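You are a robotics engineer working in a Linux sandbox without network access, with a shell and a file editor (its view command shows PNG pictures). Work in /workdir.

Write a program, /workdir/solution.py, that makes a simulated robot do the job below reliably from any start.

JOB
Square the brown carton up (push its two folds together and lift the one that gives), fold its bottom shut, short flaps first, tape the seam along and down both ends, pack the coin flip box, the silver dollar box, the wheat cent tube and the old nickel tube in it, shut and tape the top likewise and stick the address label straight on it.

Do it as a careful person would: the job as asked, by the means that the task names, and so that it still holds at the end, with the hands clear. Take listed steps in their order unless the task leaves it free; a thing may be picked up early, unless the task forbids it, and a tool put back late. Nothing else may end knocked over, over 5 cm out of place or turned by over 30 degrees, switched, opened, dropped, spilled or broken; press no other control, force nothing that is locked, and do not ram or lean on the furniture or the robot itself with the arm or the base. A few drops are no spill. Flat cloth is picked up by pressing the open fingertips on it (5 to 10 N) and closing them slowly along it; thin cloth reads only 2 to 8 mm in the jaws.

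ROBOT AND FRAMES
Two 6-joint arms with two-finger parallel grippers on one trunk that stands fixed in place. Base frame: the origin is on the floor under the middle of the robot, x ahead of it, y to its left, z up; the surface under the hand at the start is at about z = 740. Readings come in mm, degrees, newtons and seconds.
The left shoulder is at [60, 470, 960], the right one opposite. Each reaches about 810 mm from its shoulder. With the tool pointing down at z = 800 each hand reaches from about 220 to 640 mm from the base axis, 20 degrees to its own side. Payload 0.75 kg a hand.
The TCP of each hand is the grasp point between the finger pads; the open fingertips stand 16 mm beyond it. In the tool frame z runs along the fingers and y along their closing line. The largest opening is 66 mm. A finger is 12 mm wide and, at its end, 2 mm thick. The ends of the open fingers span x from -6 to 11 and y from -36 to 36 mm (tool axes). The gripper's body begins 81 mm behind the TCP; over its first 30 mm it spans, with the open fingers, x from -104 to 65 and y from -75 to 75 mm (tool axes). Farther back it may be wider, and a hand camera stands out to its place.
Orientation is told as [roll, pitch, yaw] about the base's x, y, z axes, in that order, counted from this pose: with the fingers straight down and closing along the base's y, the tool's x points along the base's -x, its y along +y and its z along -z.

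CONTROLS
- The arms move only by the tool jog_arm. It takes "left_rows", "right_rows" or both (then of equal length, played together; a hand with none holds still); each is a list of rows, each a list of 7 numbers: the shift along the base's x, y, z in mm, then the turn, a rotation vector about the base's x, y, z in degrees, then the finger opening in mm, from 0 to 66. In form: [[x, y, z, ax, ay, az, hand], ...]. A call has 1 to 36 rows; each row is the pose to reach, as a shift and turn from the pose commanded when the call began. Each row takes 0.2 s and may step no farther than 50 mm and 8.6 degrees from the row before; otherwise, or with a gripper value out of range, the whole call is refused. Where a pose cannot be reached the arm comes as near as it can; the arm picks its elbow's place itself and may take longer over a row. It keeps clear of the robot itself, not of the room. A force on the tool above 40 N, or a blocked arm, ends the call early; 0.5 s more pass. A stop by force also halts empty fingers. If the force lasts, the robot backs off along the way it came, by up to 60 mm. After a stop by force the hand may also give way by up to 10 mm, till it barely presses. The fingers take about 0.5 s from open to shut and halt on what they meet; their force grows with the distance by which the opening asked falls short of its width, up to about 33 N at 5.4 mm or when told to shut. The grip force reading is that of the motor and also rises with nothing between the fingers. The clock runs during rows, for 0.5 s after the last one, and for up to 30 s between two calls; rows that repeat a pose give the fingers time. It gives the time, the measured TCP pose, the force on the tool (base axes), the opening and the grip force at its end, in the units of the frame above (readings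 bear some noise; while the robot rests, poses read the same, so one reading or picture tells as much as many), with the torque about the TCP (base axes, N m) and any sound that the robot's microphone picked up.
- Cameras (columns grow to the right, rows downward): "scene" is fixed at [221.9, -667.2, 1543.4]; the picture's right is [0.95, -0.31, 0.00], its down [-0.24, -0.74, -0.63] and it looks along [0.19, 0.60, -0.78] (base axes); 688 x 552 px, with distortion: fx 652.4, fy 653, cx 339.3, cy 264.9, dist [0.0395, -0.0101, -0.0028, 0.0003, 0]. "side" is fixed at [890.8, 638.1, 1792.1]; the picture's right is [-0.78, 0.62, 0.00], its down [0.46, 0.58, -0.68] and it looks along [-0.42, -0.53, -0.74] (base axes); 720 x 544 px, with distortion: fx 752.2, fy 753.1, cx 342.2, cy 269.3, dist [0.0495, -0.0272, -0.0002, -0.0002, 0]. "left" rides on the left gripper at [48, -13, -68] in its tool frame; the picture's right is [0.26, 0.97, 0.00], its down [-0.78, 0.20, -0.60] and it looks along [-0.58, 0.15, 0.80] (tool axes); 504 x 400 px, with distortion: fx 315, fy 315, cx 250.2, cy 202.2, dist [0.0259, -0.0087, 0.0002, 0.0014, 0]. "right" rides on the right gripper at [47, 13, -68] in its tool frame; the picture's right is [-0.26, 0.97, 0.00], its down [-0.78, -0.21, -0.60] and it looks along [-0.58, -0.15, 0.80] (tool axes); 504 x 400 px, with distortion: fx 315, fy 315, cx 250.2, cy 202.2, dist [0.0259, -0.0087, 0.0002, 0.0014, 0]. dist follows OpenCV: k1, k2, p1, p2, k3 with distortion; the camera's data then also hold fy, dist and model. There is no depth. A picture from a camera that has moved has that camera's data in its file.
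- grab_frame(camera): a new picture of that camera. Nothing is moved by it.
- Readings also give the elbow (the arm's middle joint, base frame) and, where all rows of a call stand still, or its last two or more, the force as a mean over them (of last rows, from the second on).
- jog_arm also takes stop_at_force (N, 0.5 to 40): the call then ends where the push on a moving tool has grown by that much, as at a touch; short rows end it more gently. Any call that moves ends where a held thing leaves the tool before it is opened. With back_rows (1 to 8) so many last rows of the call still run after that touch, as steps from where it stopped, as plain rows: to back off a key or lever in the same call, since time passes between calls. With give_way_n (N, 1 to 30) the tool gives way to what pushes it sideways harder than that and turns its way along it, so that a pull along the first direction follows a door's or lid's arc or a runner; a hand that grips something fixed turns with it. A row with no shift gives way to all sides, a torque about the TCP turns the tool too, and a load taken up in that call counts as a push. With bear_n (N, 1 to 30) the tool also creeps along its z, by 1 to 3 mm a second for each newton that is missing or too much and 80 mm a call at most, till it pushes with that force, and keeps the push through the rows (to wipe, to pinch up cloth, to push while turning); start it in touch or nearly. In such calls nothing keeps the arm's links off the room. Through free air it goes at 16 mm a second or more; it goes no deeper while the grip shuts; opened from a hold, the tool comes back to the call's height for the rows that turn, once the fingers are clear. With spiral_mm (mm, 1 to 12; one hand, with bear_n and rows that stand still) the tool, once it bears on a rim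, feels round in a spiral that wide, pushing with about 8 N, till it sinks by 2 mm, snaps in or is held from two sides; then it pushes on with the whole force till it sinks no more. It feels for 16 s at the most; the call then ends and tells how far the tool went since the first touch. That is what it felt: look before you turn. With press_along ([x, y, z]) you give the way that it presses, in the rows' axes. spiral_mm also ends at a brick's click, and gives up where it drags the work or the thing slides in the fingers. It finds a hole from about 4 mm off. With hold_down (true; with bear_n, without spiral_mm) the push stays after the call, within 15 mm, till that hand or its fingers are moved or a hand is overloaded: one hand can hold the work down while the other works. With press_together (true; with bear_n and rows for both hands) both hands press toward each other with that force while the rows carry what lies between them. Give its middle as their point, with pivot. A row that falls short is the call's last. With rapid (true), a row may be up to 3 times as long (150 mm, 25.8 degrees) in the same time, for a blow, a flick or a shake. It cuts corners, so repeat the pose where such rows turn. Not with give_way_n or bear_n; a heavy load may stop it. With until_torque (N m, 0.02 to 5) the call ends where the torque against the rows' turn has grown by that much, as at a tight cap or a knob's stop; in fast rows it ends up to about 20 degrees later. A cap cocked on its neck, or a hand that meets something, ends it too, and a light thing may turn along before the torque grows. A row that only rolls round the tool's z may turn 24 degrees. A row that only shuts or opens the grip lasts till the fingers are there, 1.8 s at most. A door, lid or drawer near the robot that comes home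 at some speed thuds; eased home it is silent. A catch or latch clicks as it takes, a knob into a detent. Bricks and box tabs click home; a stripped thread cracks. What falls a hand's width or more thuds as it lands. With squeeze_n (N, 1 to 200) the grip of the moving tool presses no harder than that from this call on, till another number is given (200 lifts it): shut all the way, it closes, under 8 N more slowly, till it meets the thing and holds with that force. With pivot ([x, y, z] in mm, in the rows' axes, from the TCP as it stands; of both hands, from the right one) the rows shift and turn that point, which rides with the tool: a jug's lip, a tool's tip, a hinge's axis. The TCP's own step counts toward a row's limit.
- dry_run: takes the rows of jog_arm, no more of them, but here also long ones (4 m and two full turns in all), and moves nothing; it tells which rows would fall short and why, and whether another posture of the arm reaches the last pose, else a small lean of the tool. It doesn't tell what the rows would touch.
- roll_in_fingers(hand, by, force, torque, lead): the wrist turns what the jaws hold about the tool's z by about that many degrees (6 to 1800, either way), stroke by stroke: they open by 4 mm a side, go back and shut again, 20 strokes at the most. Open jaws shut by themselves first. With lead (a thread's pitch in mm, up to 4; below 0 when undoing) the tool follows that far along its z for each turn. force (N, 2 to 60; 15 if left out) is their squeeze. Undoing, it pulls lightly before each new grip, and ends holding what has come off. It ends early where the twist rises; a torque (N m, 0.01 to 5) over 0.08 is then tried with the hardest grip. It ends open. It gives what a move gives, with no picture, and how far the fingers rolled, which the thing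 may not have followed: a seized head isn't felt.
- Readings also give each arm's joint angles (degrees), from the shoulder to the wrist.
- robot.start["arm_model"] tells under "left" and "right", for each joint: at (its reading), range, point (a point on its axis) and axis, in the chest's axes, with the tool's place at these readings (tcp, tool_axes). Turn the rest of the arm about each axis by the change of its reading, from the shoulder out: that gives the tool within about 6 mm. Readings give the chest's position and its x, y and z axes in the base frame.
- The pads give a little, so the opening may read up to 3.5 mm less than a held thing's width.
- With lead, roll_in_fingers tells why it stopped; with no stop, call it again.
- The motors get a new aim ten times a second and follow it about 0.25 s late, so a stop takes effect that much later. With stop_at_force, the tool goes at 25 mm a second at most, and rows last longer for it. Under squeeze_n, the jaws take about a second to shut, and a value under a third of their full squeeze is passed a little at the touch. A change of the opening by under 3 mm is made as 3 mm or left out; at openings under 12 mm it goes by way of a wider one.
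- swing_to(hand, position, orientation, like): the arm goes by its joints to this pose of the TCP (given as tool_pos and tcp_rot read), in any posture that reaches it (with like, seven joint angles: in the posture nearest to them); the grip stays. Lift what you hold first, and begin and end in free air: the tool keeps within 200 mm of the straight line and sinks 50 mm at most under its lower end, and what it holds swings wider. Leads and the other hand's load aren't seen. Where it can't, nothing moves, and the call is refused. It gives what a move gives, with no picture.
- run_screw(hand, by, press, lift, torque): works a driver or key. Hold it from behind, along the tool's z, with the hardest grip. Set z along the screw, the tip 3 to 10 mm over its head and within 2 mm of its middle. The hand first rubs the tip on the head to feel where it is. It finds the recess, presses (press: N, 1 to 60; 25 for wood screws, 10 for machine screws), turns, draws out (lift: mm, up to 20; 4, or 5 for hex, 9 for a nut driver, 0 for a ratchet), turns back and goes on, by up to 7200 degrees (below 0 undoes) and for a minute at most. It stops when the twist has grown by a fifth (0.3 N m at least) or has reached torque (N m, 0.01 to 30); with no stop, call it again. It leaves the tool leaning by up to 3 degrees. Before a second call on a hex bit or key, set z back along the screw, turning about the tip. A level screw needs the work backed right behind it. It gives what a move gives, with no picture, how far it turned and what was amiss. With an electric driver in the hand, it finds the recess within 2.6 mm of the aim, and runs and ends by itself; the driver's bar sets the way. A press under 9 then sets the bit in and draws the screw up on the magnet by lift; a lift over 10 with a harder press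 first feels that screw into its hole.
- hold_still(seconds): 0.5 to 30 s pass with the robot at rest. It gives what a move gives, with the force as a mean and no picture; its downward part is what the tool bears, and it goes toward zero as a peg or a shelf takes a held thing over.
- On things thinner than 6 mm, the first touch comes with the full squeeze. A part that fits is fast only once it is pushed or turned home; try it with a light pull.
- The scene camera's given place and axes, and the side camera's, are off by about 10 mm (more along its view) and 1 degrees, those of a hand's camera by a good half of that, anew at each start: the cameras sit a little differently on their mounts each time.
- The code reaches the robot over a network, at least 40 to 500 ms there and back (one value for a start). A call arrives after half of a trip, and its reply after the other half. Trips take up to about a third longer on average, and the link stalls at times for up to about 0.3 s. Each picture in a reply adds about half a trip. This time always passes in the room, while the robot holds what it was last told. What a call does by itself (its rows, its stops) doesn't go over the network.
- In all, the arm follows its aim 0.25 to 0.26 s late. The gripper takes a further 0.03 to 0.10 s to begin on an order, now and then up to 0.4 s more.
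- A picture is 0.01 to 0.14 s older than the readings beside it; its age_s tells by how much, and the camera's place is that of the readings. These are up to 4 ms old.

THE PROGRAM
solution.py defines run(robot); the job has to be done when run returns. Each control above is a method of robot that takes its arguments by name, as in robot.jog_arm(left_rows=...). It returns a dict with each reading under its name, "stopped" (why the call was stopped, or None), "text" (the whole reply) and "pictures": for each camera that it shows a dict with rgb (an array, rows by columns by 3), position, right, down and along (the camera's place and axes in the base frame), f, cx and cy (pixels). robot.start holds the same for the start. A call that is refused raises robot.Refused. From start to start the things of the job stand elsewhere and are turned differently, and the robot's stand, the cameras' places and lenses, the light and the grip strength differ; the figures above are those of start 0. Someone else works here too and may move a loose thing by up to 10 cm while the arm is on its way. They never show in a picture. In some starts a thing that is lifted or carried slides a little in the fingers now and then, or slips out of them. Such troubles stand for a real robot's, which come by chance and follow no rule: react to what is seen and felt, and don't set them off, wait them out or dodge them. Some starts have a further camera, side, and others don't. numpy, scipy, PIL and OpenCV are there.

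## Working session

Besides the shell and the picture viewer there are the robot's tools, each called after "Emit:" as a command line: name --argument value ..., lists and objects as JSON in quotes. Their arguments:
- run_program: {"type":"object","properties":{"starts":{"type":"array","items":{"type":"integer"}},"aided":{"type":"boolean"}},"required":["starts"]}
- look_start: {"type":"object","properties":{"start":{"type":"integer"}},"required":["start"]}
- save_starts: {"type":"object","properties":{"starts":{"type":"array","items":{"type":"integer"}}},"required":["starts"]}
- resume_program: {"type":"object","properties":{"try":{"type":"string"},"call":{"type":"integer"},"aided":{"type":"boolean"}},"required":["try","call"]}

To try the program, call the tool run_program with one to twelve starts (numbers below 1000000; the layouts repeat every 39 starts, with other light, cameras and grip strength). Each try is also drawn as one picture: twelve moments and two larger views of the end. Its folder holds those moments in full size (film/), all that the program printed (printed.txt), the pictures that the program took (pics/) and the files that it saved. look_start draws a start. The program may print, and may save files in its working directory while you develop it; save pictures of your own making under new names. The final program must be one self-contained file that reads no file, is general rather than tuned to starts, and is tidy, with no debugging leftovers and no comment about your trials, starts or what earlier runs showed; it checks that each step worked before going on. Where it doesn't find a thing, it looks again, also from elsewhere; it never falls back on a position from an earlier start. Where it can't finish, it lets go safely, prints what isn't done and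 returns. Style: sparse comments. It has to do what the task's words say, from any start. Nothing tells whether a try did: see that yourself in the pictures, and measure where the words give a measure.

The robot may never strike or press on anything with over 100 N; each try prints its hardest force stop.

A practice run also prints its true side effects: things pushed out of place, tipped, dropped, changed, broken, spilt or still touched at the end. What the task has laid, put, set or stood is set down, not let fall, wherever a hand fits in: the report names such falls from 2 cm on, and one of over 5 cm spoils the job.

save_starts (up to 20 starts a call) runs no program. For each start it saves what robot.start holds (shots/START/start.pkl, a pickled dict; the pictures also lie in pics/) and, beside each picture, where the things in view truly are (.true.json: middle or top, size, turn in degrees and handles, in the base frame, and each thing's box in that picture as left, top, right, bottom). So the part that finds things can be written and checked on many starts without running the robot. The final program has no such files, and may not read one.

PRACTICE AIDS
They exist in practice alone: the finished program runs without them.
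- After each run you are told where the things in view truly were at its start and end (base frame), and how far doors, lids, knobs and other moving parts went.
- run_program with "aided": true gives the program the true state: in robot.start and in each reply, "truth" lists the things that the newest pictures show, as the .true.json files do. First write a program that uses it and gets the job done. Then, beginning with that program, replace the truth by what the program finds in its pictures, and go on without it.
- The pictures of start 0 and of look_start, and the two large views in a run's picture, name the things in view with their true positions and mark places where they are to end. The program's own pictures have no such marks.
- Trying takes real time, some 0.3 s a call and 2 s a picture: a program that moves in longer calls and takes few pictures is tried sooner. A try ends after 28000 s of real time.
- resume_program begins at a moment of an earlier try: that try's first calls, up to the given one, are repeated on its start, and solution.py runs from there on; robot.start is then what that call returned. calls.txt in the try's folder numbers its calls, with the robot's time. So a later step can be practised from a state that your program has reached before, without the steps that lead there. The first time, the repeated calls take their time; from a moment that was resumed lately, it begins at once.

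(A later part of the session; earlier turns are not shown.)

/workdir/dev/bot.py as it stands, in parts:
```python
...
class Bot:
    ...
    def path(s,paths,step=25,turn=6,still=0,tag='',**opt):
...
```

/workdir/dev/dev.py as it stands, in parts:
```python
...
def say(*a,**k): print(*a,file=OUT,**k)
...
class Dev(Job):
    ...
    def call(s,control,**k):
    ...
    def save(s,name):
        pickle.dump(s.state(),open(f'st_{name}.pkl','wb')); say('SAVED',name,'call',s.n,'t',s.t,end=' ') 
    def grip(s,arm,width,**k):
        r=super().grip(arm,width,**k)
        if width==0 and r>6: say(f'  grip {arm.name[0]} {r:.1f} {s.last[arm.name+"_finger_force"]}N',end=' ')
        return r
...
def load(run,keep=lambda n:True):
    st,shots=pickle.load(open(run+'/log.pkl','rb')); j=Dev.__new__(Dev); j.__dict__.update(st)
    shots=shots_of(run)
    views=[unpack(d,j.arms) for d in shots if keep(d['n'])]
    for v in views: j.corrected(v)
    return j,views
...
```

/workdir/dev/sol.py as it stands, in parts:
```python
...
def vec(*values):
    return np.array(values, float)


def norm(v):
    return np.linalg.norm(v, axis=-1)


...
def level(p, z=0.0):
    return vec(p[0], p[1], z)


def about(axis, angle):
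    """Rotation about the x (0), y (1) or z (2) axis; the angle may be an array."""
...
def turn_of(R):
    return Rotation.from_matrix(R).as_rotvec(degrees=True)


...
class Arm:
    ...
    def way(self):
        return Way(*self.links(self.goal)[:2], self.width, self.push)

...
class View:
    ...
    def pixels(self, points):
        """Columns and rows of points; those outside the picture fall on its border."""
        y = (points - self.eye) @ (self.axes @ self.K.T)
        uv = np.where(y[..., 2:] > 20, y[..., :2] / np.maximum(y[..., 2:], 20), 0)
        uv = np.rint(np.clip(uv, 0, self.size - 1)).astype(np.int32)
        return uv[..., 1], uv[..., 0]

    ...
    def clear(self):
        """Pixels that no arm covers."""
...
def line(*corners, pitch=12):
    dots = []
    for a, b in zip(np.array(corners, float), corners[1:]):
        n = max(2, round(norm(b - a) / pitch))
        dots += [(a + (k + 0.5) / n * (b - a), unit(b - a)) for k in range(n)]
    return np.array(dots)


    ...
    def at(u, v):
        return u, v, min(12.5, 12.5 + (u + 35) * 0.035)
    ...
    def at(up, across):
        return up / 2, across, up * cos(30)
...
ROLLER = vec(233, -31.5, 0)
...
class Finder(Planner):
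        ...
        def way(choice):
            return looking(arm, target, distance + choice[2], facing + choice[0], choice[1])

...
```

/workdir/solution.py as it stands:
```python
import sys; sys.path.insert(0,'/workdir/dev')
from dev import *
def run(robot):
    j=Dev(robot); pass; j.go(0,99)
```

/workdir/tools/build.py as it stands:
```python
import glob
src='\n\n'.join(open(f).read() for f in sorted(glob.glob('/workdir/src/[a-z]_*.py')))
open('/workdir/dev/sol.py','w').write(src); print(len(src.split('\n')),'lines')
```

```bash
cd /workdir; cat tools/res.sh; cat dev/dev.py; grep SAVED runs/106_start128/out.txt; sed -n '/def see_gun/,/def see_box/p' src/f_job.py; sed -n '125,168p' src/c_fit.py
```

```text
# res.sh run state first last [python]
cd /workdir; python3 tools/build.py
cat > solution.py <<X
import sys; sys.path.insert(0,'/workdir/dev')
from dev import *
def run(robot):
    j=resume(robot,'$1','$2'); ${5:-pass}; j.go($3,$4)
X
"""development harness: logging, saving and resuming"""
import sys,pickle,os,time,cv2,numpy as np
sys.path.insert(0,'/workdir/dev')
import sol
from sol import *
np.set_printoptions(precision=1,suppress=True,linewidth=170)
OUT=open('out.txt','a',buffering=1)
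def say(*a,**k): print(*a,file=OUT,**k)
sol.say=say
def pack(v):
    d=dict(v.__dict__); d['cache']={}; d['rgb']=cv2.imencode('.png',v.rgb)[1]; d['arm']=v.arm and v.arm.name; d['postures']={a.name:x for a,x in v.postures.items()}; return d
def unpack(d,arms):
    v=View.__new__(View); v.__dict__.update(d); v.rgb=cv2.imdecode(d['rgb'],1); A={a.name:a for a in arms}; v.arm=A.get(d['arm']); v.postures={A[n]:x for n,x in d['postures'].items()}; v.cache={}; return v
class Dev(Job):
    n=0; t=0; truth={}; times={}
    def __init__(s,robot):
        super().__init__(robot); s.truth={}; s.shots=[]; s.cases=[]; s.note(robot.start)
    def note(s,r):
        for t in r.get('truth') or []: s.truth[t['name']]=dict(t,n=s.n)
        s.t=r.get('t',s.t)
    def call(s,control,**k):
        s.n+=1
        t0,t1=time.time(),s.t
        try: r=super().call(control,**k)
        except Exception as e: say(f'#{s.n} EXC',control,e); s.n-=0; raise
        s.note(r); s.reply=r
        s.times[control]=s.times.get(control,0)+vec(1,time.time()-t0,s.t-t1,len(k.get('left_rows') or k.get('right_rows') or ())*.2)
        if 'left_tool_pos' in r: s.last={k:v for k,v in r.items() if k not in('pictures','truth')}
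        for a in s.arms:
            if norm(vec(*r.get(a.name+'_contact_force',[0])))>29 and control!='grab_frame': say(f'#{s.n} F{a.name[0]}%.0f'%norm(vec(*r[a.name+'_contact_force'])),end=' ')
        if r.get('stopped'): say(f'#{s.n} STOP',r['stopped'][:150])
        x=[l for l in r.get('text','').split('\n') if l and not l.startswith(('left_','right_','t:','chest','left joints','right joints','stopped','stops so far','heard'))]
        if x and control!='grab_frame': say(f'#{s.n} TEXT',*[l[:200] for l in x])
        if s.watch and control!='grab_frame': s.peek(*[a for a in s.arms if a.name+'_rows' in k])
        return r
    def check(s,reply,arms):
        with open('rests.pkl','ab') as f:
            for a in arms: pickle.dump(dict(n=s.n,arm=a.name,goal=a.goal,sense=a.sense,push=a.push,sent=a.sent,read=a.read,offset=a.offset,held=len(a.held),rows=reply.get('heard'),err=a.pose[0]-a.way.p),f)
        super().check(reply,arms)
    watch=()
    def peek(s,*arms):
        n=s.n; T={}
        for c in s.watch:
            r=s.call('grab_frame',camera=c); T.update({t['name']:t for t in r.get('truth') or []})
            cv2.imwrite(f'w_{n:04d}_{c}.jpg',r['pictures'][c]['rgb'][...,::-1])
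        c=T.get('brown carton')
        say(f'#{n}',*[f"{a.name[0]} {a.pose[0]} w{a.opening:.1f} F{vec(*s.last[a.name+'_contact_force'])}" for a in arms],c and (c['centre'],c['yaw'],c['tilt']),' '.join(''.join(w[0] for w in k.split()[2:-1])+'%.0f'%t['now'] for k,t in T.items() if k.endswith(('flap','wall'))))
    def picture(s,name):
        v=super().picture(name); v.n=s.n; v.truth=s.reply.get('truth'); s.shots.append({'n':v.n}); f=open('shots.pkl','ab'); pickle.dump(pack(v),f); f.close(); return v
    def state(s): return {k:v for k,v in s.__dict__.items() if k not in('robot','shots','reply','views') and not callable(v)}
    def fresh(s,views): return {t['name']:t for v in views for t in v.truth or []}
    def recognise(s,name,views,reach=None):
        t0=time.time(); seek=s.seek; got=[]; s.seek=lambda *a:got.append(seek(*a)) or got[0]
        try: ok=super().recognise(name,views,reach)
        finally: del s.seek
        f=got[0]; tr=true_pose(name,s.fresh(views)); e=''
        if tr is not None: e=f.pose[:len(tr)]-tr; e[2]=wrap(e[2],90 if 'dollar' in name else 180 if name in GOODS or name=='board' else 360)
        s.cases.append(('thing',name,[v.n for v in views],f,tr))
        say(f'#{s.n} {name}',f.pose,'m%.0f'%f.match,'err',e,'' if ok else 'MISSED'); return ok
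    def see_box(s,expected,arms=None,**k):
        n=s.n
        try: V=super().see_box(expected,arms,**k)
        except Failed: say(f'#{s.n} box MISSED',sol.LAST.pose,'m%.0f'%sol.LAST.match,s.truth.get('brown carton')); raise
        finally: s.cases.append(('box',expected,[v['n'] for v in s.shots if v['n']>n],k))
        say(f'#{s.n} box',s.box.pose,'m%.0f'%sol.LAST.match,box_error(s.box,s.fresh(V))); return V
    def see_roll(s):
        n=s.n
        try: super().see_roll()
        finally: say(f'#{s.n} roll',s.quarters,s.box.pose,'m%.0f'%sol.LAST.match,box_error(s.box,{k:t for k,t in s.truth.items() if t['n']>n}))
    def see_carton(s,**k):
        n=s.n; near=s.sleeve
        try: return super().see_carton(**k)
        finally:
            s.cases.append(('sleeve',near,[v['n'] for v in s.shots if v['n']>n])); T={k:t for k,t in s.truth.items() if t['n']>n}
            say(f'#{s.n} sleeve',s.sleeve,'true m%.0f'%sol.LAST.match,*[(T[k]['centre'],T[k]['yaw'],T[k]['tilt']) for k in T if k=='brown carton'],*[T[k]['now'] for k in T if k.endswith('wall')])
    def go(s,first=0,last=99):
        try:
            for i,(_,step) in enumerate(s.steps()):
                if first<=i<=last:
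                    t0=time.time(); step(); s.save(str(i)); say(f'== {i} {step.__name__} done, real {time.time()-t0:.0f}')
        except Exception:
            import traceback; say(traceback.format_exc()[-700:])
        finally: s.dump(); say('doubts',s.doubts,'times',{k:np.round(v).tolist() for k,v in s.times.items()})
    def save(s,name):
        pickle.dump(s.state(),open(f'st_{name}.pkl','wb')); say('SAVED',name,'call',s.n,'t',s.t,end=' ') 
    def grip(s,arm,width,**k):
        r=super().grip(arm,width,**k)
        if width==0 and r>6: say(f'  grip {arm.name[0]} {r:.1f} {s.last[arm.name+"_finger_force"]}N',end=' ')
        return r
    def see_gun(s):
        f=super().see_gun(); t=s.truth.get('red tape gun'); say('   true gun tilt',t and (t['tilt'],s.n-t['n'])); return f
    def dump(s): pickle.dump((s.state(),s.shots),open('log.pkl','wb'))
def shots_of(run):
    if not os.path.exists(run+'/shots.pkl'): return pickle.load(open(run+'/log.pkl','rb'))[1]
    f=open(run+'/shots.pkl','rb'); shots=[]
    while f.peek(1): shots.append(pickle.load(f))
    return shots
def load(run,keep=lambda n:True):
    st,shots=pickle.load(open(run+'/log.pkl','rb')); j=Dev.__new__(Dev); j.__dict__.update(st)
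    shots=shots_of(run)
    views=[unpack(d,j.arms) for d in shots if keep(d['n'])]
    for v in views: j.corrected(v)
    return j,views
class Fake:
    """stands in for the robot: goes where it is told"""
    Refused=RuntimeError
    def __init__(s,n): s.start=pickle.load(open(f'/workdir/shots/{n}/start.pkl','rb'))
def resume(robot,run,name):
    j=Dev.__new__(Dev); j.__dict__.update(pickle.load(open(f'/workdir/runs/{run}/st_{name}.pkl','rb'))); j.robot=robot; j.shots=[]; j.cases=[]; j.note(robot.start); j.reply=robot.start
    for a in j.arms: a.take(robot.start); a.__dict__.setdefault('trim',np.zeros(6)); a.__dict__.setdefault('idle',True); a.__dict__.setdefault('in_step',True)
    return j
def true_flat(j):
    T={k:t for k,t in j.truth.items() if t['n']==j.n}
    if 'brown carton' in T: t=T['brown carton']; return vec(*t['centre'][:2],t['yaw'])
    t=T['brown carton back wall']; c=np.array(t['centre']); a=unit(level(np.array(t['pivot'])-c)); return vec(*(c-150*a)[:2],azimuth_of(a))

_search=sol.search
def search_(*a,**k): sol.LAST=_search(*a,**k); return sol.LAST
sol.search=search_
def true_pose(name,T):
    def tr(n,d=0,dyaw=0,key='centre'):
        if n in T: t=T[n]; return vec(*(np.reshape(t[key],-1)+d*heading(t['yaw']+dyaw))[:2],t['yaw']+dyaw)
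    if name in GOODS: return np.r_[tr(name,0,90*('tube' in name)),T[name]['foot_top_z'][0]] if name in T else None
    return {'carton':lambda:tr('brown carton',75),'gun':lambda:tr('red tape gun',key='handles'),'feeder':lambda:tr('address label',0,90),'board':lambda:tr('goods board'),'leaflet':lambda:tr('carton leaflet',-95,90)}.get(name,lambda:None)()
def box_error(b,T):
    o={}
    for k,t in T.items():
        if k.endswith(('bottom' if b.height>UPRIGHT else 'top')+' flap'):
            n=min(('left','right','near','far'),key=lambda n:norm(getattr(b,n).hinge-t['pivot'])); f=getattr(b,n); d=f.hinge-t['pivot']
            o[n]=f"{n[0]}{t['now']:.0f}({d@b.along:.0f},{d@b.across:.0f},{d[2]:.0f})"
    return 'true '+' '.join(o[n] for n in('left','right','near','far') if n in o)
SAVED 0 call 48 t 88.0 == 0 survey done, real 439
SAVED 1 call 88 t 212.8 == 1 square_up done, real 125
    def see_gun(self):
        """How the gun sits in the right hand, as the left hand on the seam sees it."""
        found = search([self.picture('left')], held_gun(*self.right.pose), lattice(range(-35, 26, 5), range(10, 76, 2)), (3, 1.2))
        say('  gun in hand', found.pose, found.match)
        return found

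    def see_box(self, expected, arms=None, taped=False):
    edges = [line(at(-185, v), at(-35, v), at(185, v)) for v in (-123, -48, 48, 123)]
    edges += [line(at(u, -123), at(u, 123)) for u in (-184, 184)]
    edges += [line(at(u, 52 * s), at(u, 123 * s), pitch=8) for u in (-38, -32) for s in (-1, 1)]
    return Part(np.vstack(edges))


def tape_gun():
    """Its origin is the middle of the handle, x runs to the roll and z along the roll's axis."""
    handle = cuboid((-55, 73), (-10, 10), (-14, 14))
    hub = vec(128, 24, 25)
    rims = [circle(hub, 55, 28), circle(hub, 38, 24), circle(ROLLER + 25 * Z, 11, 6)]
    return coloured(handle._replace(dots=np.vstack([handle.dots] + rims)),
                    red=np.vstack([lattice(range(-45, 70, 12), [0], [14]), circle(hub, 26, 8)[:, 0]]),
                    orange=circle(hub, 47, 10)[:, 0], black=[ROLLER + 25 * Z])


def gun_head():
    """The roll, the roller and the tape between them."""
    hub, edges = vec(128, 24, 0), []
    for side in (-24 * Z, 24 * Z):
        edges += [circle(hub + side, 55, 36)[24:], circle(ROLLER + side, 13.5, 12),
                  line(vec(177, 49, 0) + side, vec(221, -38, 0) + side, pitch=10)]
    edges += [line(rim - 24 * Z, rim + 24 * Z, pitch=5) for rim in (ROLLER + 13.5 * heading(a) for a in (35, 215, 280))]
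    tape = ROLLER + lattice(range(-52, 11, 4), [0], (-20, -7, 7, 20)) @ about(2, 35).T
    beside = ROLLER + np.vstack([lattice((17, 21, 25), [0], range(-21, 22, 6)),
                                 lattice(range(-12, 13, 4), [0], (-32, -28, 28, 32))]) @ about(2, 35).T
    return coloured(Part(np.vstack(edges)), orange=tape, plain=beside)


def gun_grip(pose):
    """The tool in the gun's axes, once the gun has slid along its handle and dipped in the fingers."""
    return Way(GUN_GRIP.p + pose[..., :1] * X, about(1, -pose[..., 1]) @ GUN_GRIP.R)


def held_gun(p, R):
    def shape(pose):
        grip = gun_grip(pose)
        axes = R @ np.swapaxes(grip.R, 1, 2)
        return [(GUN_HEAD, p - (axes @ grip.p[..., None])[..., 0], axes)]
    return shape


def label_feeder():
    """Its origin is under the middle of the label, x points into the feeder."""
```

```bash
cd /workdir; python3 - <<'E'
import re
s=open('dev/dev.py').read()
s=s.replace("    def dump(s):","""    def run_tape(s,grip,first):
        s.tape_args=grip,first; s.save('t%d'%s.n); say()
        return super().run_tape(grip,first)
    def dump(s):""",1)
open('dev/dev.py','w').write(s)
E
cat > dev/exp_tape.py <<'E'
from dev import *
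def watch_tape(j,cams=('scene','side','right'),stop=True):
    """looks after each leg of the gun"""
    mb=j.move_both; rt=j.run_tape
    def move_both(runs,**k):
        if list(runs)!=[j.right] or k.get('turn')!=3: return mb(runs,**k)
        ways=runs[j.right]; r=j.right; grip=j.tape_args[0]; roller=(ROLLER-grip.p)@grip.R
        for i,w in enumerate(ways):
            mb({r:[w]},**dict(k,rest=k.get('rest',1) if i==len(ways)-1 else 0)); n=j.n
            for c in cams:
                try: x=j.call('grab_frame',camera=c)
                except Failed: continue
                cv2.imwrite(f'w_{n:04d}_{c}.jpg',x['pictures'][c]['rgb'][...,::-1])
            p,R=r.pose; A=about(2,j.box.azimuth); o=j.box.at(0,0,2); g=j.truth['red tape gun']; c=j.truth['brown carton']
            say(f'\n#{n} want',(r.way.p+r.way.R@roller-o)@A,'got',(p+R@roller-o)@A,'turn',turn_of(R@r.way.R.T)@A,'heard',j.heard.count('rip'),j.heard.count('snap'),
                'gun',j.n-g['n'],(vec(*g['centre'])-o)@A,(np.reshape(g['handles'],-1)[:3]-o)@A,'box',(vec(*c['centre'])-o)@A,end='')
            pickle.dump(dict(n=n,p=p,R=R,g=g,c=c,box=j.box.pose,grip=grip),open('legs.pkl','ab'))
    def run_tape(*a):
        j.move_both=move_both
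        try: x=rt(*a)
        finally: j.move_both=mb
        if stop: raise KeyError('enough')
        return x
    j.run_tape=run_tape
E
python3 -c "
import pickle
d=pickle.load(open('runs/106_start128/st_1.pkl','rb'));print(d['truth']['red tape gun'])"
sh tools/res.sh 106_start128 1 2 2 "from exp_tape import watch_tape; watch_tape(j)"
```

```text
2378 lines
Traceback (most recent call last):
  File "<string>", line 3, in <module>
    d=pickle.load(open('runs/106_start128/st_1.pkl','rb'));print(d['truth']['red tape gun'])
ModuleNotFoundError: No module named 'sol'
```

```bash
cd /workdir; python3 -c "
import pickle,sys; sys.path.insert(0,'dev')
d=pickle.load(open('runs/106_start128/st_1.pkl','rb'));print(d['truth']['red tape gun']);print(d['truth']['brown carton']); print(list(d['truth']))"; cat solution.py
```

```text
{'name': 'red tape gun', 'centre': [443.0, -466.0, 769.0], 'size': [307.0, 125.0, 58.0], 'yaw': -10.0, 'tilt': 0, 'foot_top_z': [740.0, 798.0], 'handles': [[348.0, -468.0, 769.0]], 'n': 67}
{'name': 'brown carton', 'centre': [503.0, -124.0, 864.0], 'size': [220.0, 96.0, 4.0], 'yaw': 128.0, 'tilt': 90, 'foot_top_z': [816.0, 912.0], 'n': 88}
['brown carton', 'coin flip box', 'brown carton inside', 'silver dollar box', 'wheat cent tube', 'old nickel tube', 'address label', 'brown carton left bottom flap', 'brown carton front bottom flap', 'brown carton back bottom flap', 'goods board', 'brown carton left wall', 'brown carton right bottom flap', 'brown carton back wall', 'brown carton right wall', 'brown carton left top flap', 'brown carton front top flap', 'red tape gun', 'brown carton right top flap', 'brown carton back top flap', 'label feeder', 'teal club t-shirt', 'carton leaflet']
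import sys; sys.path.insert(0,'/workdir/dev')
from dev import *
def run(robot):
    j=resume(robot,'106_start128','1'); from exp_tape import watch_tape; watch_tape(j); j.go(2,2)
```

Emit:
resume_program --try "106_start128" --call 88 --aided true

```text
start 128: the program ran to its end; ended at 510 s after 222 calls; force stops 0; side effects: swap carton front bottom is still touched; tape gun is still touched; picture: runs/107_start128/film.png
truly, at the start (base frame, mm): brown carton middle [437.0, -107.0, 742.0], turned -106.0 degrees; coin flip box middle [395.0, 122.0, 768.0], turned -110.0 degrees; brown carton inside top [397.0, -95.0, 818.0], turned -106.0 degrees; silver dollar box middle [309.0, 154.0, 761.0], turned -110.0 degrees; wheat cent tube middle [404.0, 272.0, 762.0], turned -110.0 degrees; old nickel tube middle [383.0, 216.0, 762.0], turned -110.0 degrees; address label middle [563.0, 202.0, 815.0], turned -104.0 degrees; brown carton left bottom flap middle [368.0, -51.0, 748.0], turned to 0.0 degrees (shut 90.0, open 0.0); brown carton front bottom flap middle [354.0, -83.0, 742.0], turned to 0.0 degrees (shut 90.0, open 0.0); brown carton back bottom flap middle [313.0, -228.0, 751.0], turned to 0.0 degrees (shut 90.0, open 0.0); goods board middle [375.0, 195.0, 744.0], turned -110.0 degrees; brown carton left wall middle [447.0, -73.0, 748.0], turned to 2.0 degrees (shut 90.0, open 0.0); brown carton right bottom flap middle [308.0, -262.0, 744.0], turned to -0.0 degrees (shut 90.0, open 0.0); brown carton back wall middle [396.0, -251.0, 751.0], turned to 178.0 degrees (shut 90.0, open 0.0); brown carton right wall middle [387.0, -285.0, 744.0], turned to 2.0 degrees (shut 90.0, open 0.0); brown carton left top flap middle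 [526.0, -96.0, 748.0], turned to 0.0 degrees (shut 90.0, open 0.0)
truly, at the end (base frame, mm): brown carton middle [458.0, -66.0, 864.0], turned 127.0 degrees; coin flip box middle [395.0, 122.0, 768.0], turned -110.0 degrees; brown carton inside top [397.0, -113.0, 906.0], turned 127.0 degrees; silver dollar box middle [309.0, 154.0, 761.0], turned -110.0 degrees; wheat cent tube middle [404.0, 272.0, 762.0], turned -110.0 degrees; old nickel tube middle [383.0, 216.0, 762.0], turned -110.0 degrees; address label middle [563.0, 202.0, 815.0], turned -104.0 degrees; brown carton right bottom flap middle [350.0, -53.0, 908.0], turned to 90.0 degrees (shut 90.0, open 0.0); brown carton front bottom flap middle [427.0, -90.0, 912.0], turned to 90.3 degrees (shut 90.0, open 0.0); red tape gun middle [486.0, -234.0, 1118.0], turned 121.0 degrees; brown carton right wall middle [327.0, -22.0, 864.0], turned to 88.1 degrees (shut 90.0, open 0.0); brown carton back bottom flap middle [363.0, -133.0, 912.0], turned to 90.1 degrees (shut 90.0, open 0.0); brown carton left bottom flap middle [441.0, -169.0, 908.0], turned to 90.1 degrees (shut 90.0, open 0.0); brown carton right top flap middle [327.0, -22.0, 781.0], turned to -0.0 degrees (shut 90.0, open 0.0); brown carton back wall middle [333.0, -156.0, 864.0], turned to 91.9 degrees (shut 90.0, open 0.0); brown carton front top flap middle [457.0, -67.0, 778.0], turned to 0.7 degrees (shut 90.0, open 0.0)
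truly, parts that move: brown carton left bottom flap turns from 90 (shut) to 0 (open) degrees: 0 at the start, -1.7 to 154.7 on the way, 90.1 at the end; brown carton front bottom flap turns from 90 (shut) to 0 (open) degrees: 0 at the start, -1.9 to 90.3 on the way, 90.3 at the end; brown carton back bottom flap turns from 90 (shut) to 0 (open) degrees: 0 at the start, -1.6 to 90.3 on the way, 90.1 at the end; brown carton left wall turns from 90 (shut) to 0 (open) degrees: 2 at the start, 2 to 135 on the way, 88.2 at the end; brown carton right bottom flap turns from 90 (shut) to 0 (open) degrees: -0 at the start, -1 to 153.5 on the way, 90 at the end; brown carton back wall turns from 90 (shut) to 0 (open) degrees: 178 at the start, 45 to 178 on the way, 91.9 at the end; brown carton right wall turns from 90 (shut) to 0 (open) degrees: 2 at the start, 2 to 135 on the way, 88.1 at the end; brown carton left top flap turns from 90 (shut) to 0 (open) degrees: 0 at the start, 0 to 0 on the way, 0 at the end
```

```bash
cd /workdir; cat runs/107_start128/out.txt | cut -c1-230 | tail -48; cat tools/ws.py
```

```text
#154 box [ 394.4 -117.3  128.4   92.9   89.1   87.9   -3.1   -4.1] m27 true l91(-4,-4,0) r89(-1,-5,0) n-1(-2,-2,0) f-1(-4,-6,0)
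#181 box [ 392.8 -117.7  127.1   93.1   90.2   91.1   88.    88.3] m27 true l90(-6,-5,0) r90(-2,-6,0) n90(-1,-4,0) f90(-5,-8,0)
#186 gun [ 344.9 -471.6   -9.2] m35 err [-3.1 -3.6  0.8] 
  grip r 22.8 10.2N   grip r 21.8 21.0N   gun in hand [-10.3  42.3] 38.849766
   true gun tilt (88, 0)
SAVED t195 call 195 t 430.3 

#197 want [-126.   -0.  -35.] got [-127.     0.9  -37.2] turn [0.1 0.2 0.6] heard 0 0 gun 0 [-245.2   -5.4   53. ] [-284.    -3.6  140. ] box [  1.1 -82.6 -50. ]
#201 want [-123.    0.  -35.] got [-119.9    0.4  -37.2] turn [-0.3  0.1  0.8] heard 1 0 gun 0 [-240.2   -5.4   53. ] [-275.4   -3.9  141. ] box [  1.1 -82.6 -50. ]  heard 1 0 [ 3.1  0.4 -2.2] 
#205 want [-119.9    0.   -35. ] got [-118.9    1.2  -37.5] turn [-0.3  0.2  0.8] heard 1 0 gun 0 [-239.6   -4.6   53. ] [-273.4   -2.9  141. ] box [  1.9 -83.2 -50. ]
#209 want [-119.9    0.   -35. ] got [-118.5    1.3  -37.4] turn [-0.3  0.2  0.8] heard 1 0 gun 0 [-238.8   -5.2   53. ] [-273.4   -2.9  141. ] box [  1.9 -83.2 -50. ]
#213 want [-119.9    0.   -15. ] got [-115.3    0.6  -20.5] turn [-0.3  0.3  1.6] heard 1 0 gun 0 [-236.4   -7.    69. ] [-268.8   -5.1  159. ] box [  2.5 -82.4 -50. ]
#217 want [-119.9   -0.     0. ] got [-115.5   -1.6   -0.3] turn [-0.4 -0.   1.2] heard 1 0 gun 0 [-237.6   -8.6   89. ] [-269.4   -5.9  178. ] box [  2.5 -82.4 -50. ]
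#221 want [-119.9    0.    12. ] got [-108.8   -3.    15.9] turn [ 0.1 -1.4  0.3] heard 1 0 gun 0 [-231.2   -8.4  103. ] [-268.    -5.7  190. ] box [  2.5 -82.4 -50. ]
#225 want [-115.9    0.    24. ] got [-114.5    0.2   20.7] turn [ 0.3 -0.3  0.1] heard 1 0 gun 0 [-230.2   -5.4  116. ] [-261.2   -3.3  206. ] box [  2.5 -82.4 -50. ]
#229 want [-97.9   0.   24. ] got [-97.7  -1.5  23.6] turn [-0.1 -0.2 -0.1] heard 1 0 gun 0 [-200.2   -5.6  132. ] [-220.6   -2.7  225. ] box [  2.5 -82.4 -50. ]
#233 want [-97.9   0.   12. ] got [-98.6  -0.3  13.5] turn [-0.1  0.2  0. ] heard 1 0 gun 0 [-200.4   -4.2  123. ] [-220.8   -1.3  215. ] box [  1.9 -83.2 -50. ]
#237 want [-97.9   0.   11. ] got [-97.7   0.8   8.4] turn [ 0.5 -0.5 -0.4] heard 2 1 gun 0 [-199.   -4.  116.] [-225.    -1.9  208. ] box [  1.9 -83.2 -50. ]  heard 2 1 [ 0.2  0.8 -2.6] 
#241 want [-97.9   0.    8.4] got [-97.2   0.4   7.7] turn [ 0.5 -0.8 -0.8] heard 2 1 gun 0 [-199.   -4.  115.] [-225.8   -1.3  207. ] box [  1.9 -83.2 -50. ]
#245 want [-56.9   0.    8.4] got [-53.2   1.5   6.8] turn [ 0.8 -0.9 -0.6] heard 4 1 gun 0 [-149.2   -2.8  120. ] [-172.2   -1.7  212. ] box [  2.5 -82.4 -50. ]
#249 want [23.1 -0.   8.4] got [27.  -0.2  6.9] turn [ 0.4 -1.2 -0.6] heard 6 1 gun 0 [-65.6  -3.3 123. ] [-85.2  -1.  215. ] box [  2.5 -82.4 -50. ]  heard 6 1 [ 3.9 -0.2 -1.5] 
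#254 want [60.  -0.   8.4] got [65.5 -1.6  8.6] turn [-0.3 -1.2 -0.6] heard 9 1 gun 0 [  5.6  -2.  145. ] [ 10.2   0.8 240. ] box [  2.5 -82.4 -50. ]
#258 want [100.   -0.    8.4] got [99.6 -0.4 10.3] turn [-0.4  0.   0.4] heard 10 1 gun 0 [ 92.4   0.1 161. ] [132.8   2.1 247. ] box [  2.5 -82.4 -50. ]
#262 want [108.   -0.    9.4] got [109.1  -0.4  10.2] turn [-0.2 -0.1  0.3] heard 10 1 gun 0 [114.4   1.  161. ] [162.2   1.2 243. ] box [  2.5 -82.4 -50. ]
#266 want [118.   -0.   13.4] got [120.4   2.2  10. ] turn [ 0.2 -0.9 -0.4] heard 10 1 gun 0 [136.4   1.9 161. ] [190.8   0.9 239. ] box [  1.9 -83.2 -50. ]
#270 want [132.   -0.    9.4] got [135.3  -0.6   8.9] turn [-0.4 -0.7 -0.5] heard 10 1 gun 0 [185.8   0.9 153. ] [255.8   0.6 216. ] box [  1.9 -83.2 -50. ]
#274 want [132.    0.   -7.6] got [134.7  -0.7  -9.1] turn [-0.7 -1.  -0.2] heard 10 1 gun 0 [225.6   2.1 114. ] [312.   2. 153.] box [  1.9 -83.2 -50. ]
#278 want [122.   -0.  -10.6] got [125.9  -0.  -14.5] turn [-0.8 -0.9 -0.3] heard 10 1 gun 0 [216.2   3.  108. ] [303.2   3.6 148. ] box [  1.9 -83.2 -50. ]
#282 want [115.   -0.  -10.6] got [113.9  -2.5 -14.3] turn [-1.2 -0.9 -1. ] heard 10 1 gun 0 [204.4   0.6 103. ] [287.4  -0.7 150. ] box [  1.9 -83.2 -50. ]
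#286 want [115.   -0.  -10.6] got [112.6  -1.4 -14.1] turn [-1.  -0.8 -1. ] heard 10 1 gun 0 [204.4   0.6 103. ] [286.8  -1.5 151. ] box [  1.9 -83.2 -50. ]
#290 want [115.   -0.  -30.6] got [112.5  -2.6 -30.5] turn [-1.1 -0.7 -1.2] heard 10 1 gun 0 [204.6  -0.8  87. ] [287.   -2.9 134. ] box [  1.9 -83.2 -50. ]  heard 10 1 [-2.5 -2.6  0.1] 
#294 want [115.    0.  -43.6] got [112.5  -2.7 -44. ] turn [-1.3 -1.  -1.2] heard 10 1 gun 0 [203.8  -0.2  73. ] [286.2  -2.3 121. ] box [  1.9 -83.2 -50. ]
#298 want [115.    0.  -43.6] got [112.3  -3.  -44.6] turn [-1.3 -1.  -1.2] heard 10 1 gun 0 [203.8  -0.2  73. ] [286.2  -2.3 121. ] box [  1.9 -83.2 -50. ]
#302 want [117.    0.  -43.6] got [112.   -2.7 -45.3] turn [-0.7  0.1 -1.3] heard 10 2 gun 0 [163.2  -0.8  94. ] [226.2  -2.1 165. ] box [  1.9 -83.2 -50. ]
#306 want [140.    0.  -42.6] got [140.2   0.5 -41.8] turn [-0.3 -0.1  0. ] heard 10 2 gun 0 [186.2   3.1  99. ] [246.2   2.8 173. ] box [  1.9 -83.2 -50. ]  heard 10 2 [0.2 0.5 0.7] Traceback (most recent call last):
  File "/workdir/dev/dev.py", line 80, in go
    t0=time.time(); step(); s.save(str(i)); say(f'== {i} {step.__name__} done, real {time.time()-t0:.0f}')
                    ~~~~^^
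  File "/workdir/dev/sol.py", line 2183, in close
    unbroken = self.tape(not held)
  File "/workdir/dev/sol.py", line 2167, in tape
    unbroken = self.run_tape(grip, first_strip)
  File "/workdir/dev/exp_tape.py", line 22, in run_tape
    if stop: raise KeyError('enough')
             ^^^^^^^^^^^^^^^^^^^^^^^^
KeyError: 'enough'

doubts [] times {'jog_arm': [107.0, 336.0, 294.0, 192.0], 'grab_frame': [112.0, 102.0, 0.0, 0.0], 'swing_to': [3.0, 2.0, 2.0, 0.0]}
"""ws.py run pattern [x y w]: montage of watch pictures"""
import sys,glob,cv2,numpy as np
fs=sorted(glob.glob(f'/workdir/runs/{sys.argv[1]}/w_{sys.argv[2]}.jpg'))[:15]; ims=[]
for f in fs:
    im=cv2.imread(f)
    if sys.argv[3:]: x,y,w=map(int,sys.argv[3:6]); im=im[y:y+w*4//5,x:x+w]
    im=cv2.resize(im,(400,320),interpolation=cv2.INTER_CUBIC); cv2.putText(im,f.split('w_')[-1][:-4],(4,14),0,.5,(0,255,255),1); ims.append(im)
while len(ims)%3: ims.append(0*ims[0])
cv2.imwrite('/workdir/v/a.jpg',np.vstack([np.hstack(ims[i:i+3]) for i in range(0,len(ims),3)]))
```

```bash
cd /workdir; python3 - <<'E'
import cv2,numpy as np
R='runs/107_start128/'
a=[cv2.imread(R+f'w_{n:04d}_{c}.jpg') for n,c in ((237,'scene'),(237,'side'),(286,'scene'),(286,'side'))]
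a=[cv2.resize(x,(720,560)) for x in a]
cv2.imwrite('v/a.jpg',np.vstack([np.hstack(a[:2]),np.hstack(a[2:])]))
E
```

```text
(no output)
```

View /workdir/v/a.jpg

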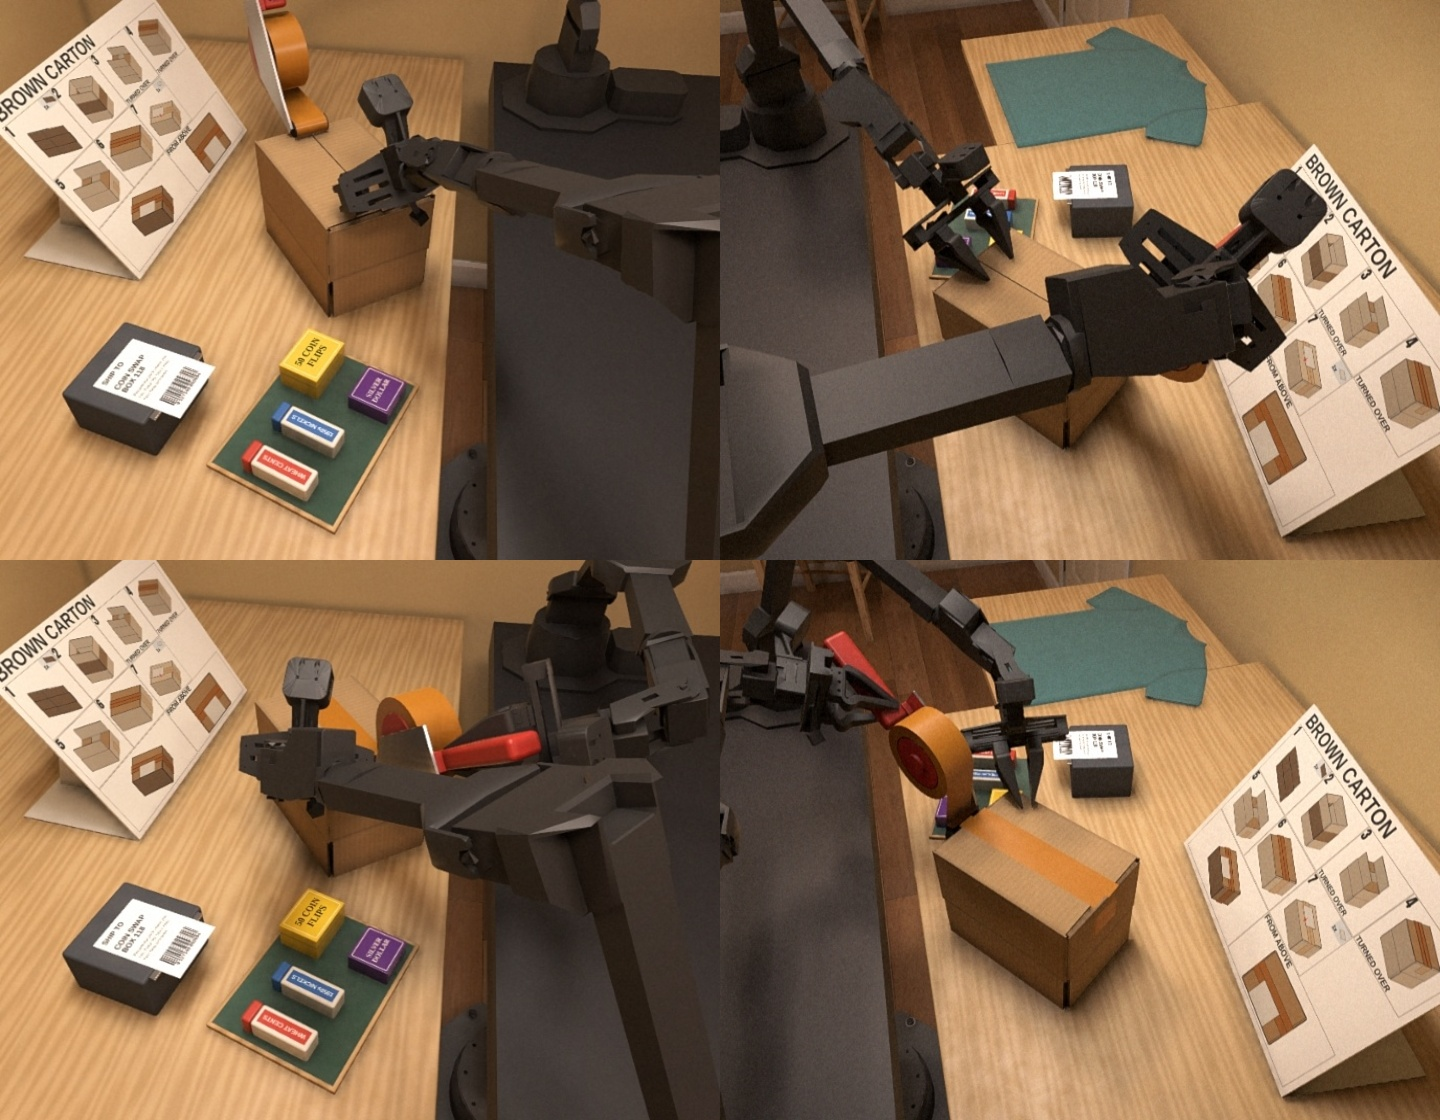

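```bash
cd /workdir; python3 - <<'E'
import sys; sys.path.insert(0,'/workdir/dev')
import os; os.chdir('/tmp')
from dev import *
out=[]
for run in ('107_start128','106_start133','106_start74'):
    j,V=load('/workdir/runs/'+run, lambda n:180<=n<=215)
    g=j.gun_home
    for v in V:
        if v.name!='right': continue
        A=about(2,g[2]); o=level(g,769)
        hub=o+A@vec(200,0,0)
        if norm(v.eye-hub)>330: continue
        xs,ys=np.meshgrid(np.linspace(60,290,690),np.linspace(100,-80,540))
        P=o+np.stack([xs,ys,0*xs+24],-1)@A.T
        r,c=v.pixels(P); im=cv2.GaussianBlur(v.rgb,(0,0),.6)[r,c].copy()
        im=(255*(im/255)**.6).astype('uint8')
        for x in range(100,290,50): cv2.line(im,((x-60)*3,0),((x-60)*3,12),(0,255,0),1); cv2.putText(im,str(x),((x-60)*3,24),0,.4,(0,255,0))
        for y in range(-50,100,50): cv2.line(im,(0,(100-y)*3),(12,(100-y)*3),(0,255,0),1); cv2.putText(im,str(y),(14,(100-y)*3),0,.4,(0,255,0))
        cv2.putText(im,f'{run} {v.n}',(300,530),0,.6,(255,255,0)); out.append(im); print(run,v.n,(v.eye-o)@A)
out=out[:4]
while len(out)<4: out.append(0*out[0])
cv2.imwrite('/workdir/v/a.jpg',np.vstack([np.hstack(out[:2]),np.hstack(out[2:])])[...,::-1])
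E
```

```text
107_start128 184 [ 91.8 -18.1 195.7]
106_start133 183 [ 94.1 -11.6 192.5]
106_start133 210 [ 94.2 -13.5 194.9]
106_start74 182 [102.6 -17.1 198.8]
106_start74 209 [102.5 -17.4 199.6]
```

View /workdir/v/a.jpg

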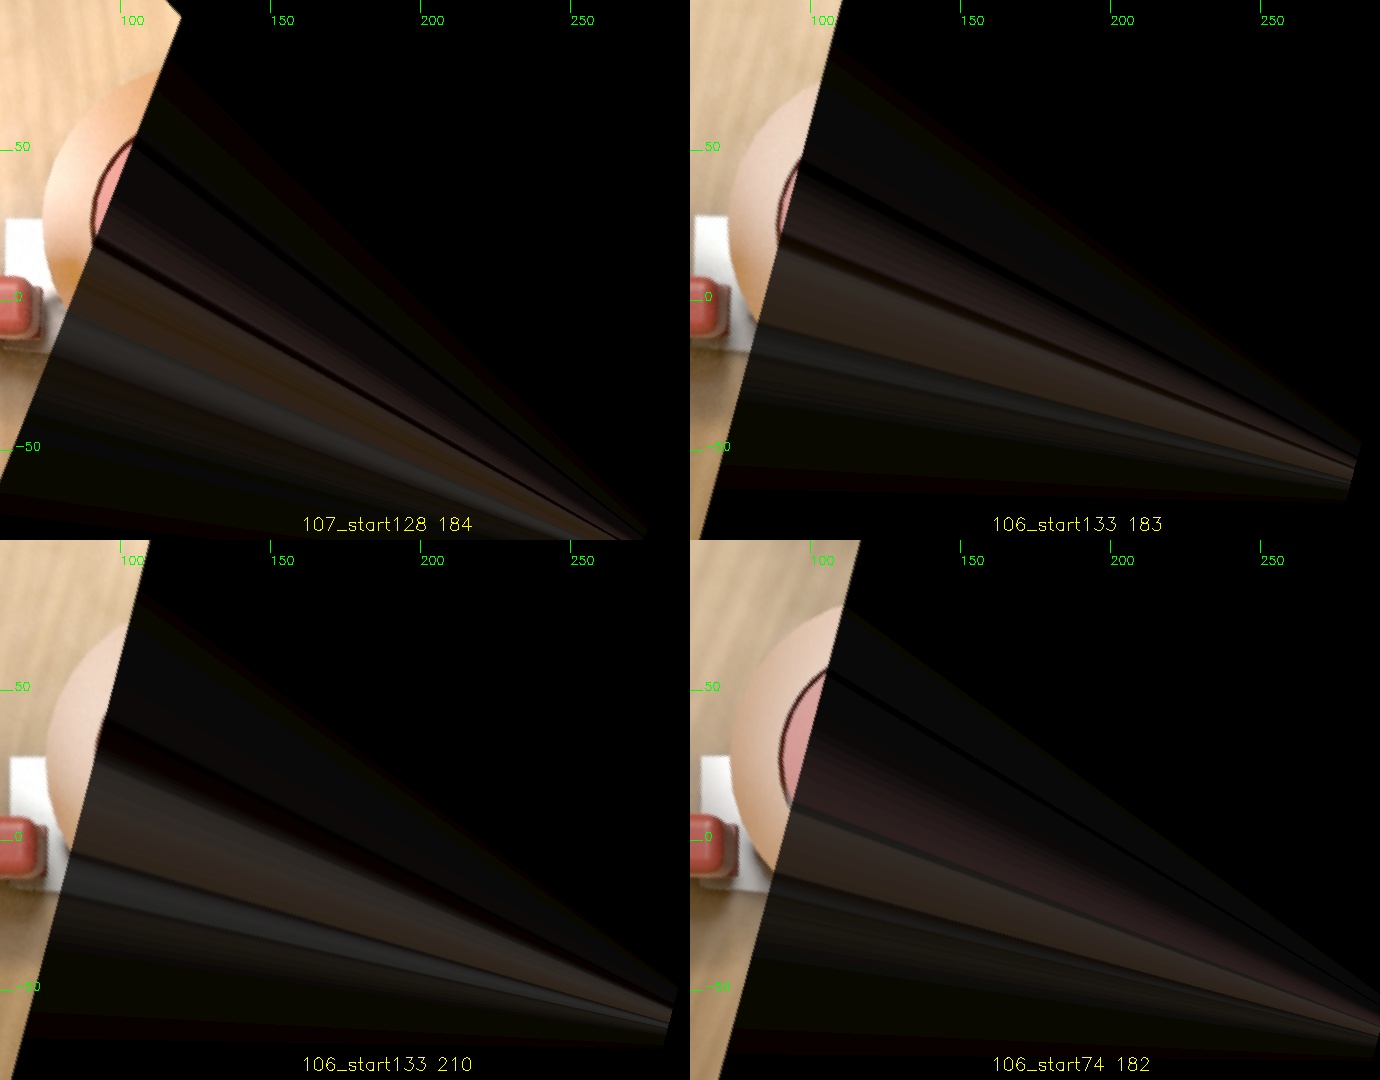

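```bash
cd /workdir; python3 - <<'E'
import sys; sys.path.insert(0,'/workdir/dev')
import os; os.chdir('/tmp')
from dev import *
out=[]
for run in ('106_start128','106_start133','106_start74','106_start136','106_start77'):
    j,V=load('/workdir/runs/'+run, lambda n:20<=n<=60)
    g=pickle.load(open(f'/workdir/runs/{run}/st_0.pkl','rb'))['places']['gun']
    for v in V:
        if v.name!='right': continue
        A=about(2,g[2]); o=level(g,769)
        hub=o+A@vec(225,-30,0)
        r,c=v.pixels(hub[None]+vec(-30,30)[:,None]*A[:,1])
        if not v.clear[r,c].all(): continue
        xs,ys=np.meshgrid(np.linspace(140,290,690),np.linspace(40,-80,540))
        P=o+np.stack([xs,ys,0*xs+24],-1)@A.T
        r,c=v.pixels(P); im=v.rgb[r,c].copy(); im=cv2.GaussianBlur(im,(0,0),2)
        im=(255*(im/255)**.6).astype('uint8')
        for x in range(150,290,25): cv2.putText(im,'|%d'%x,(int((x-140)*4.6),12),0,.4,(0,255,0))
        for y in range(-75,40,25): cv2.putText(im,'_%d'%y,(0,int((40-y)*4.5)),0,.4,(0,255,0))
        cv2.putText(im,f'{run} {v.n} {((v.eye-hub)@A).round()}',(200,530),0,.6,(255,255,0)); out.append((norm(v.eye-hub)+norm((v.eye-hub)[:2]),im))
out=[x[1] for x in sorted(out,key=lambda x:x[0])[:4]]
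while len(out)<4: out.append(0*out[0])
cv2.imwrite('/workdir/v/a.jpg',np.vstack([np.hstack(out[:2]),np.hstack(out[2:])])[...,::-1])
E
```

```text
(no output)
```

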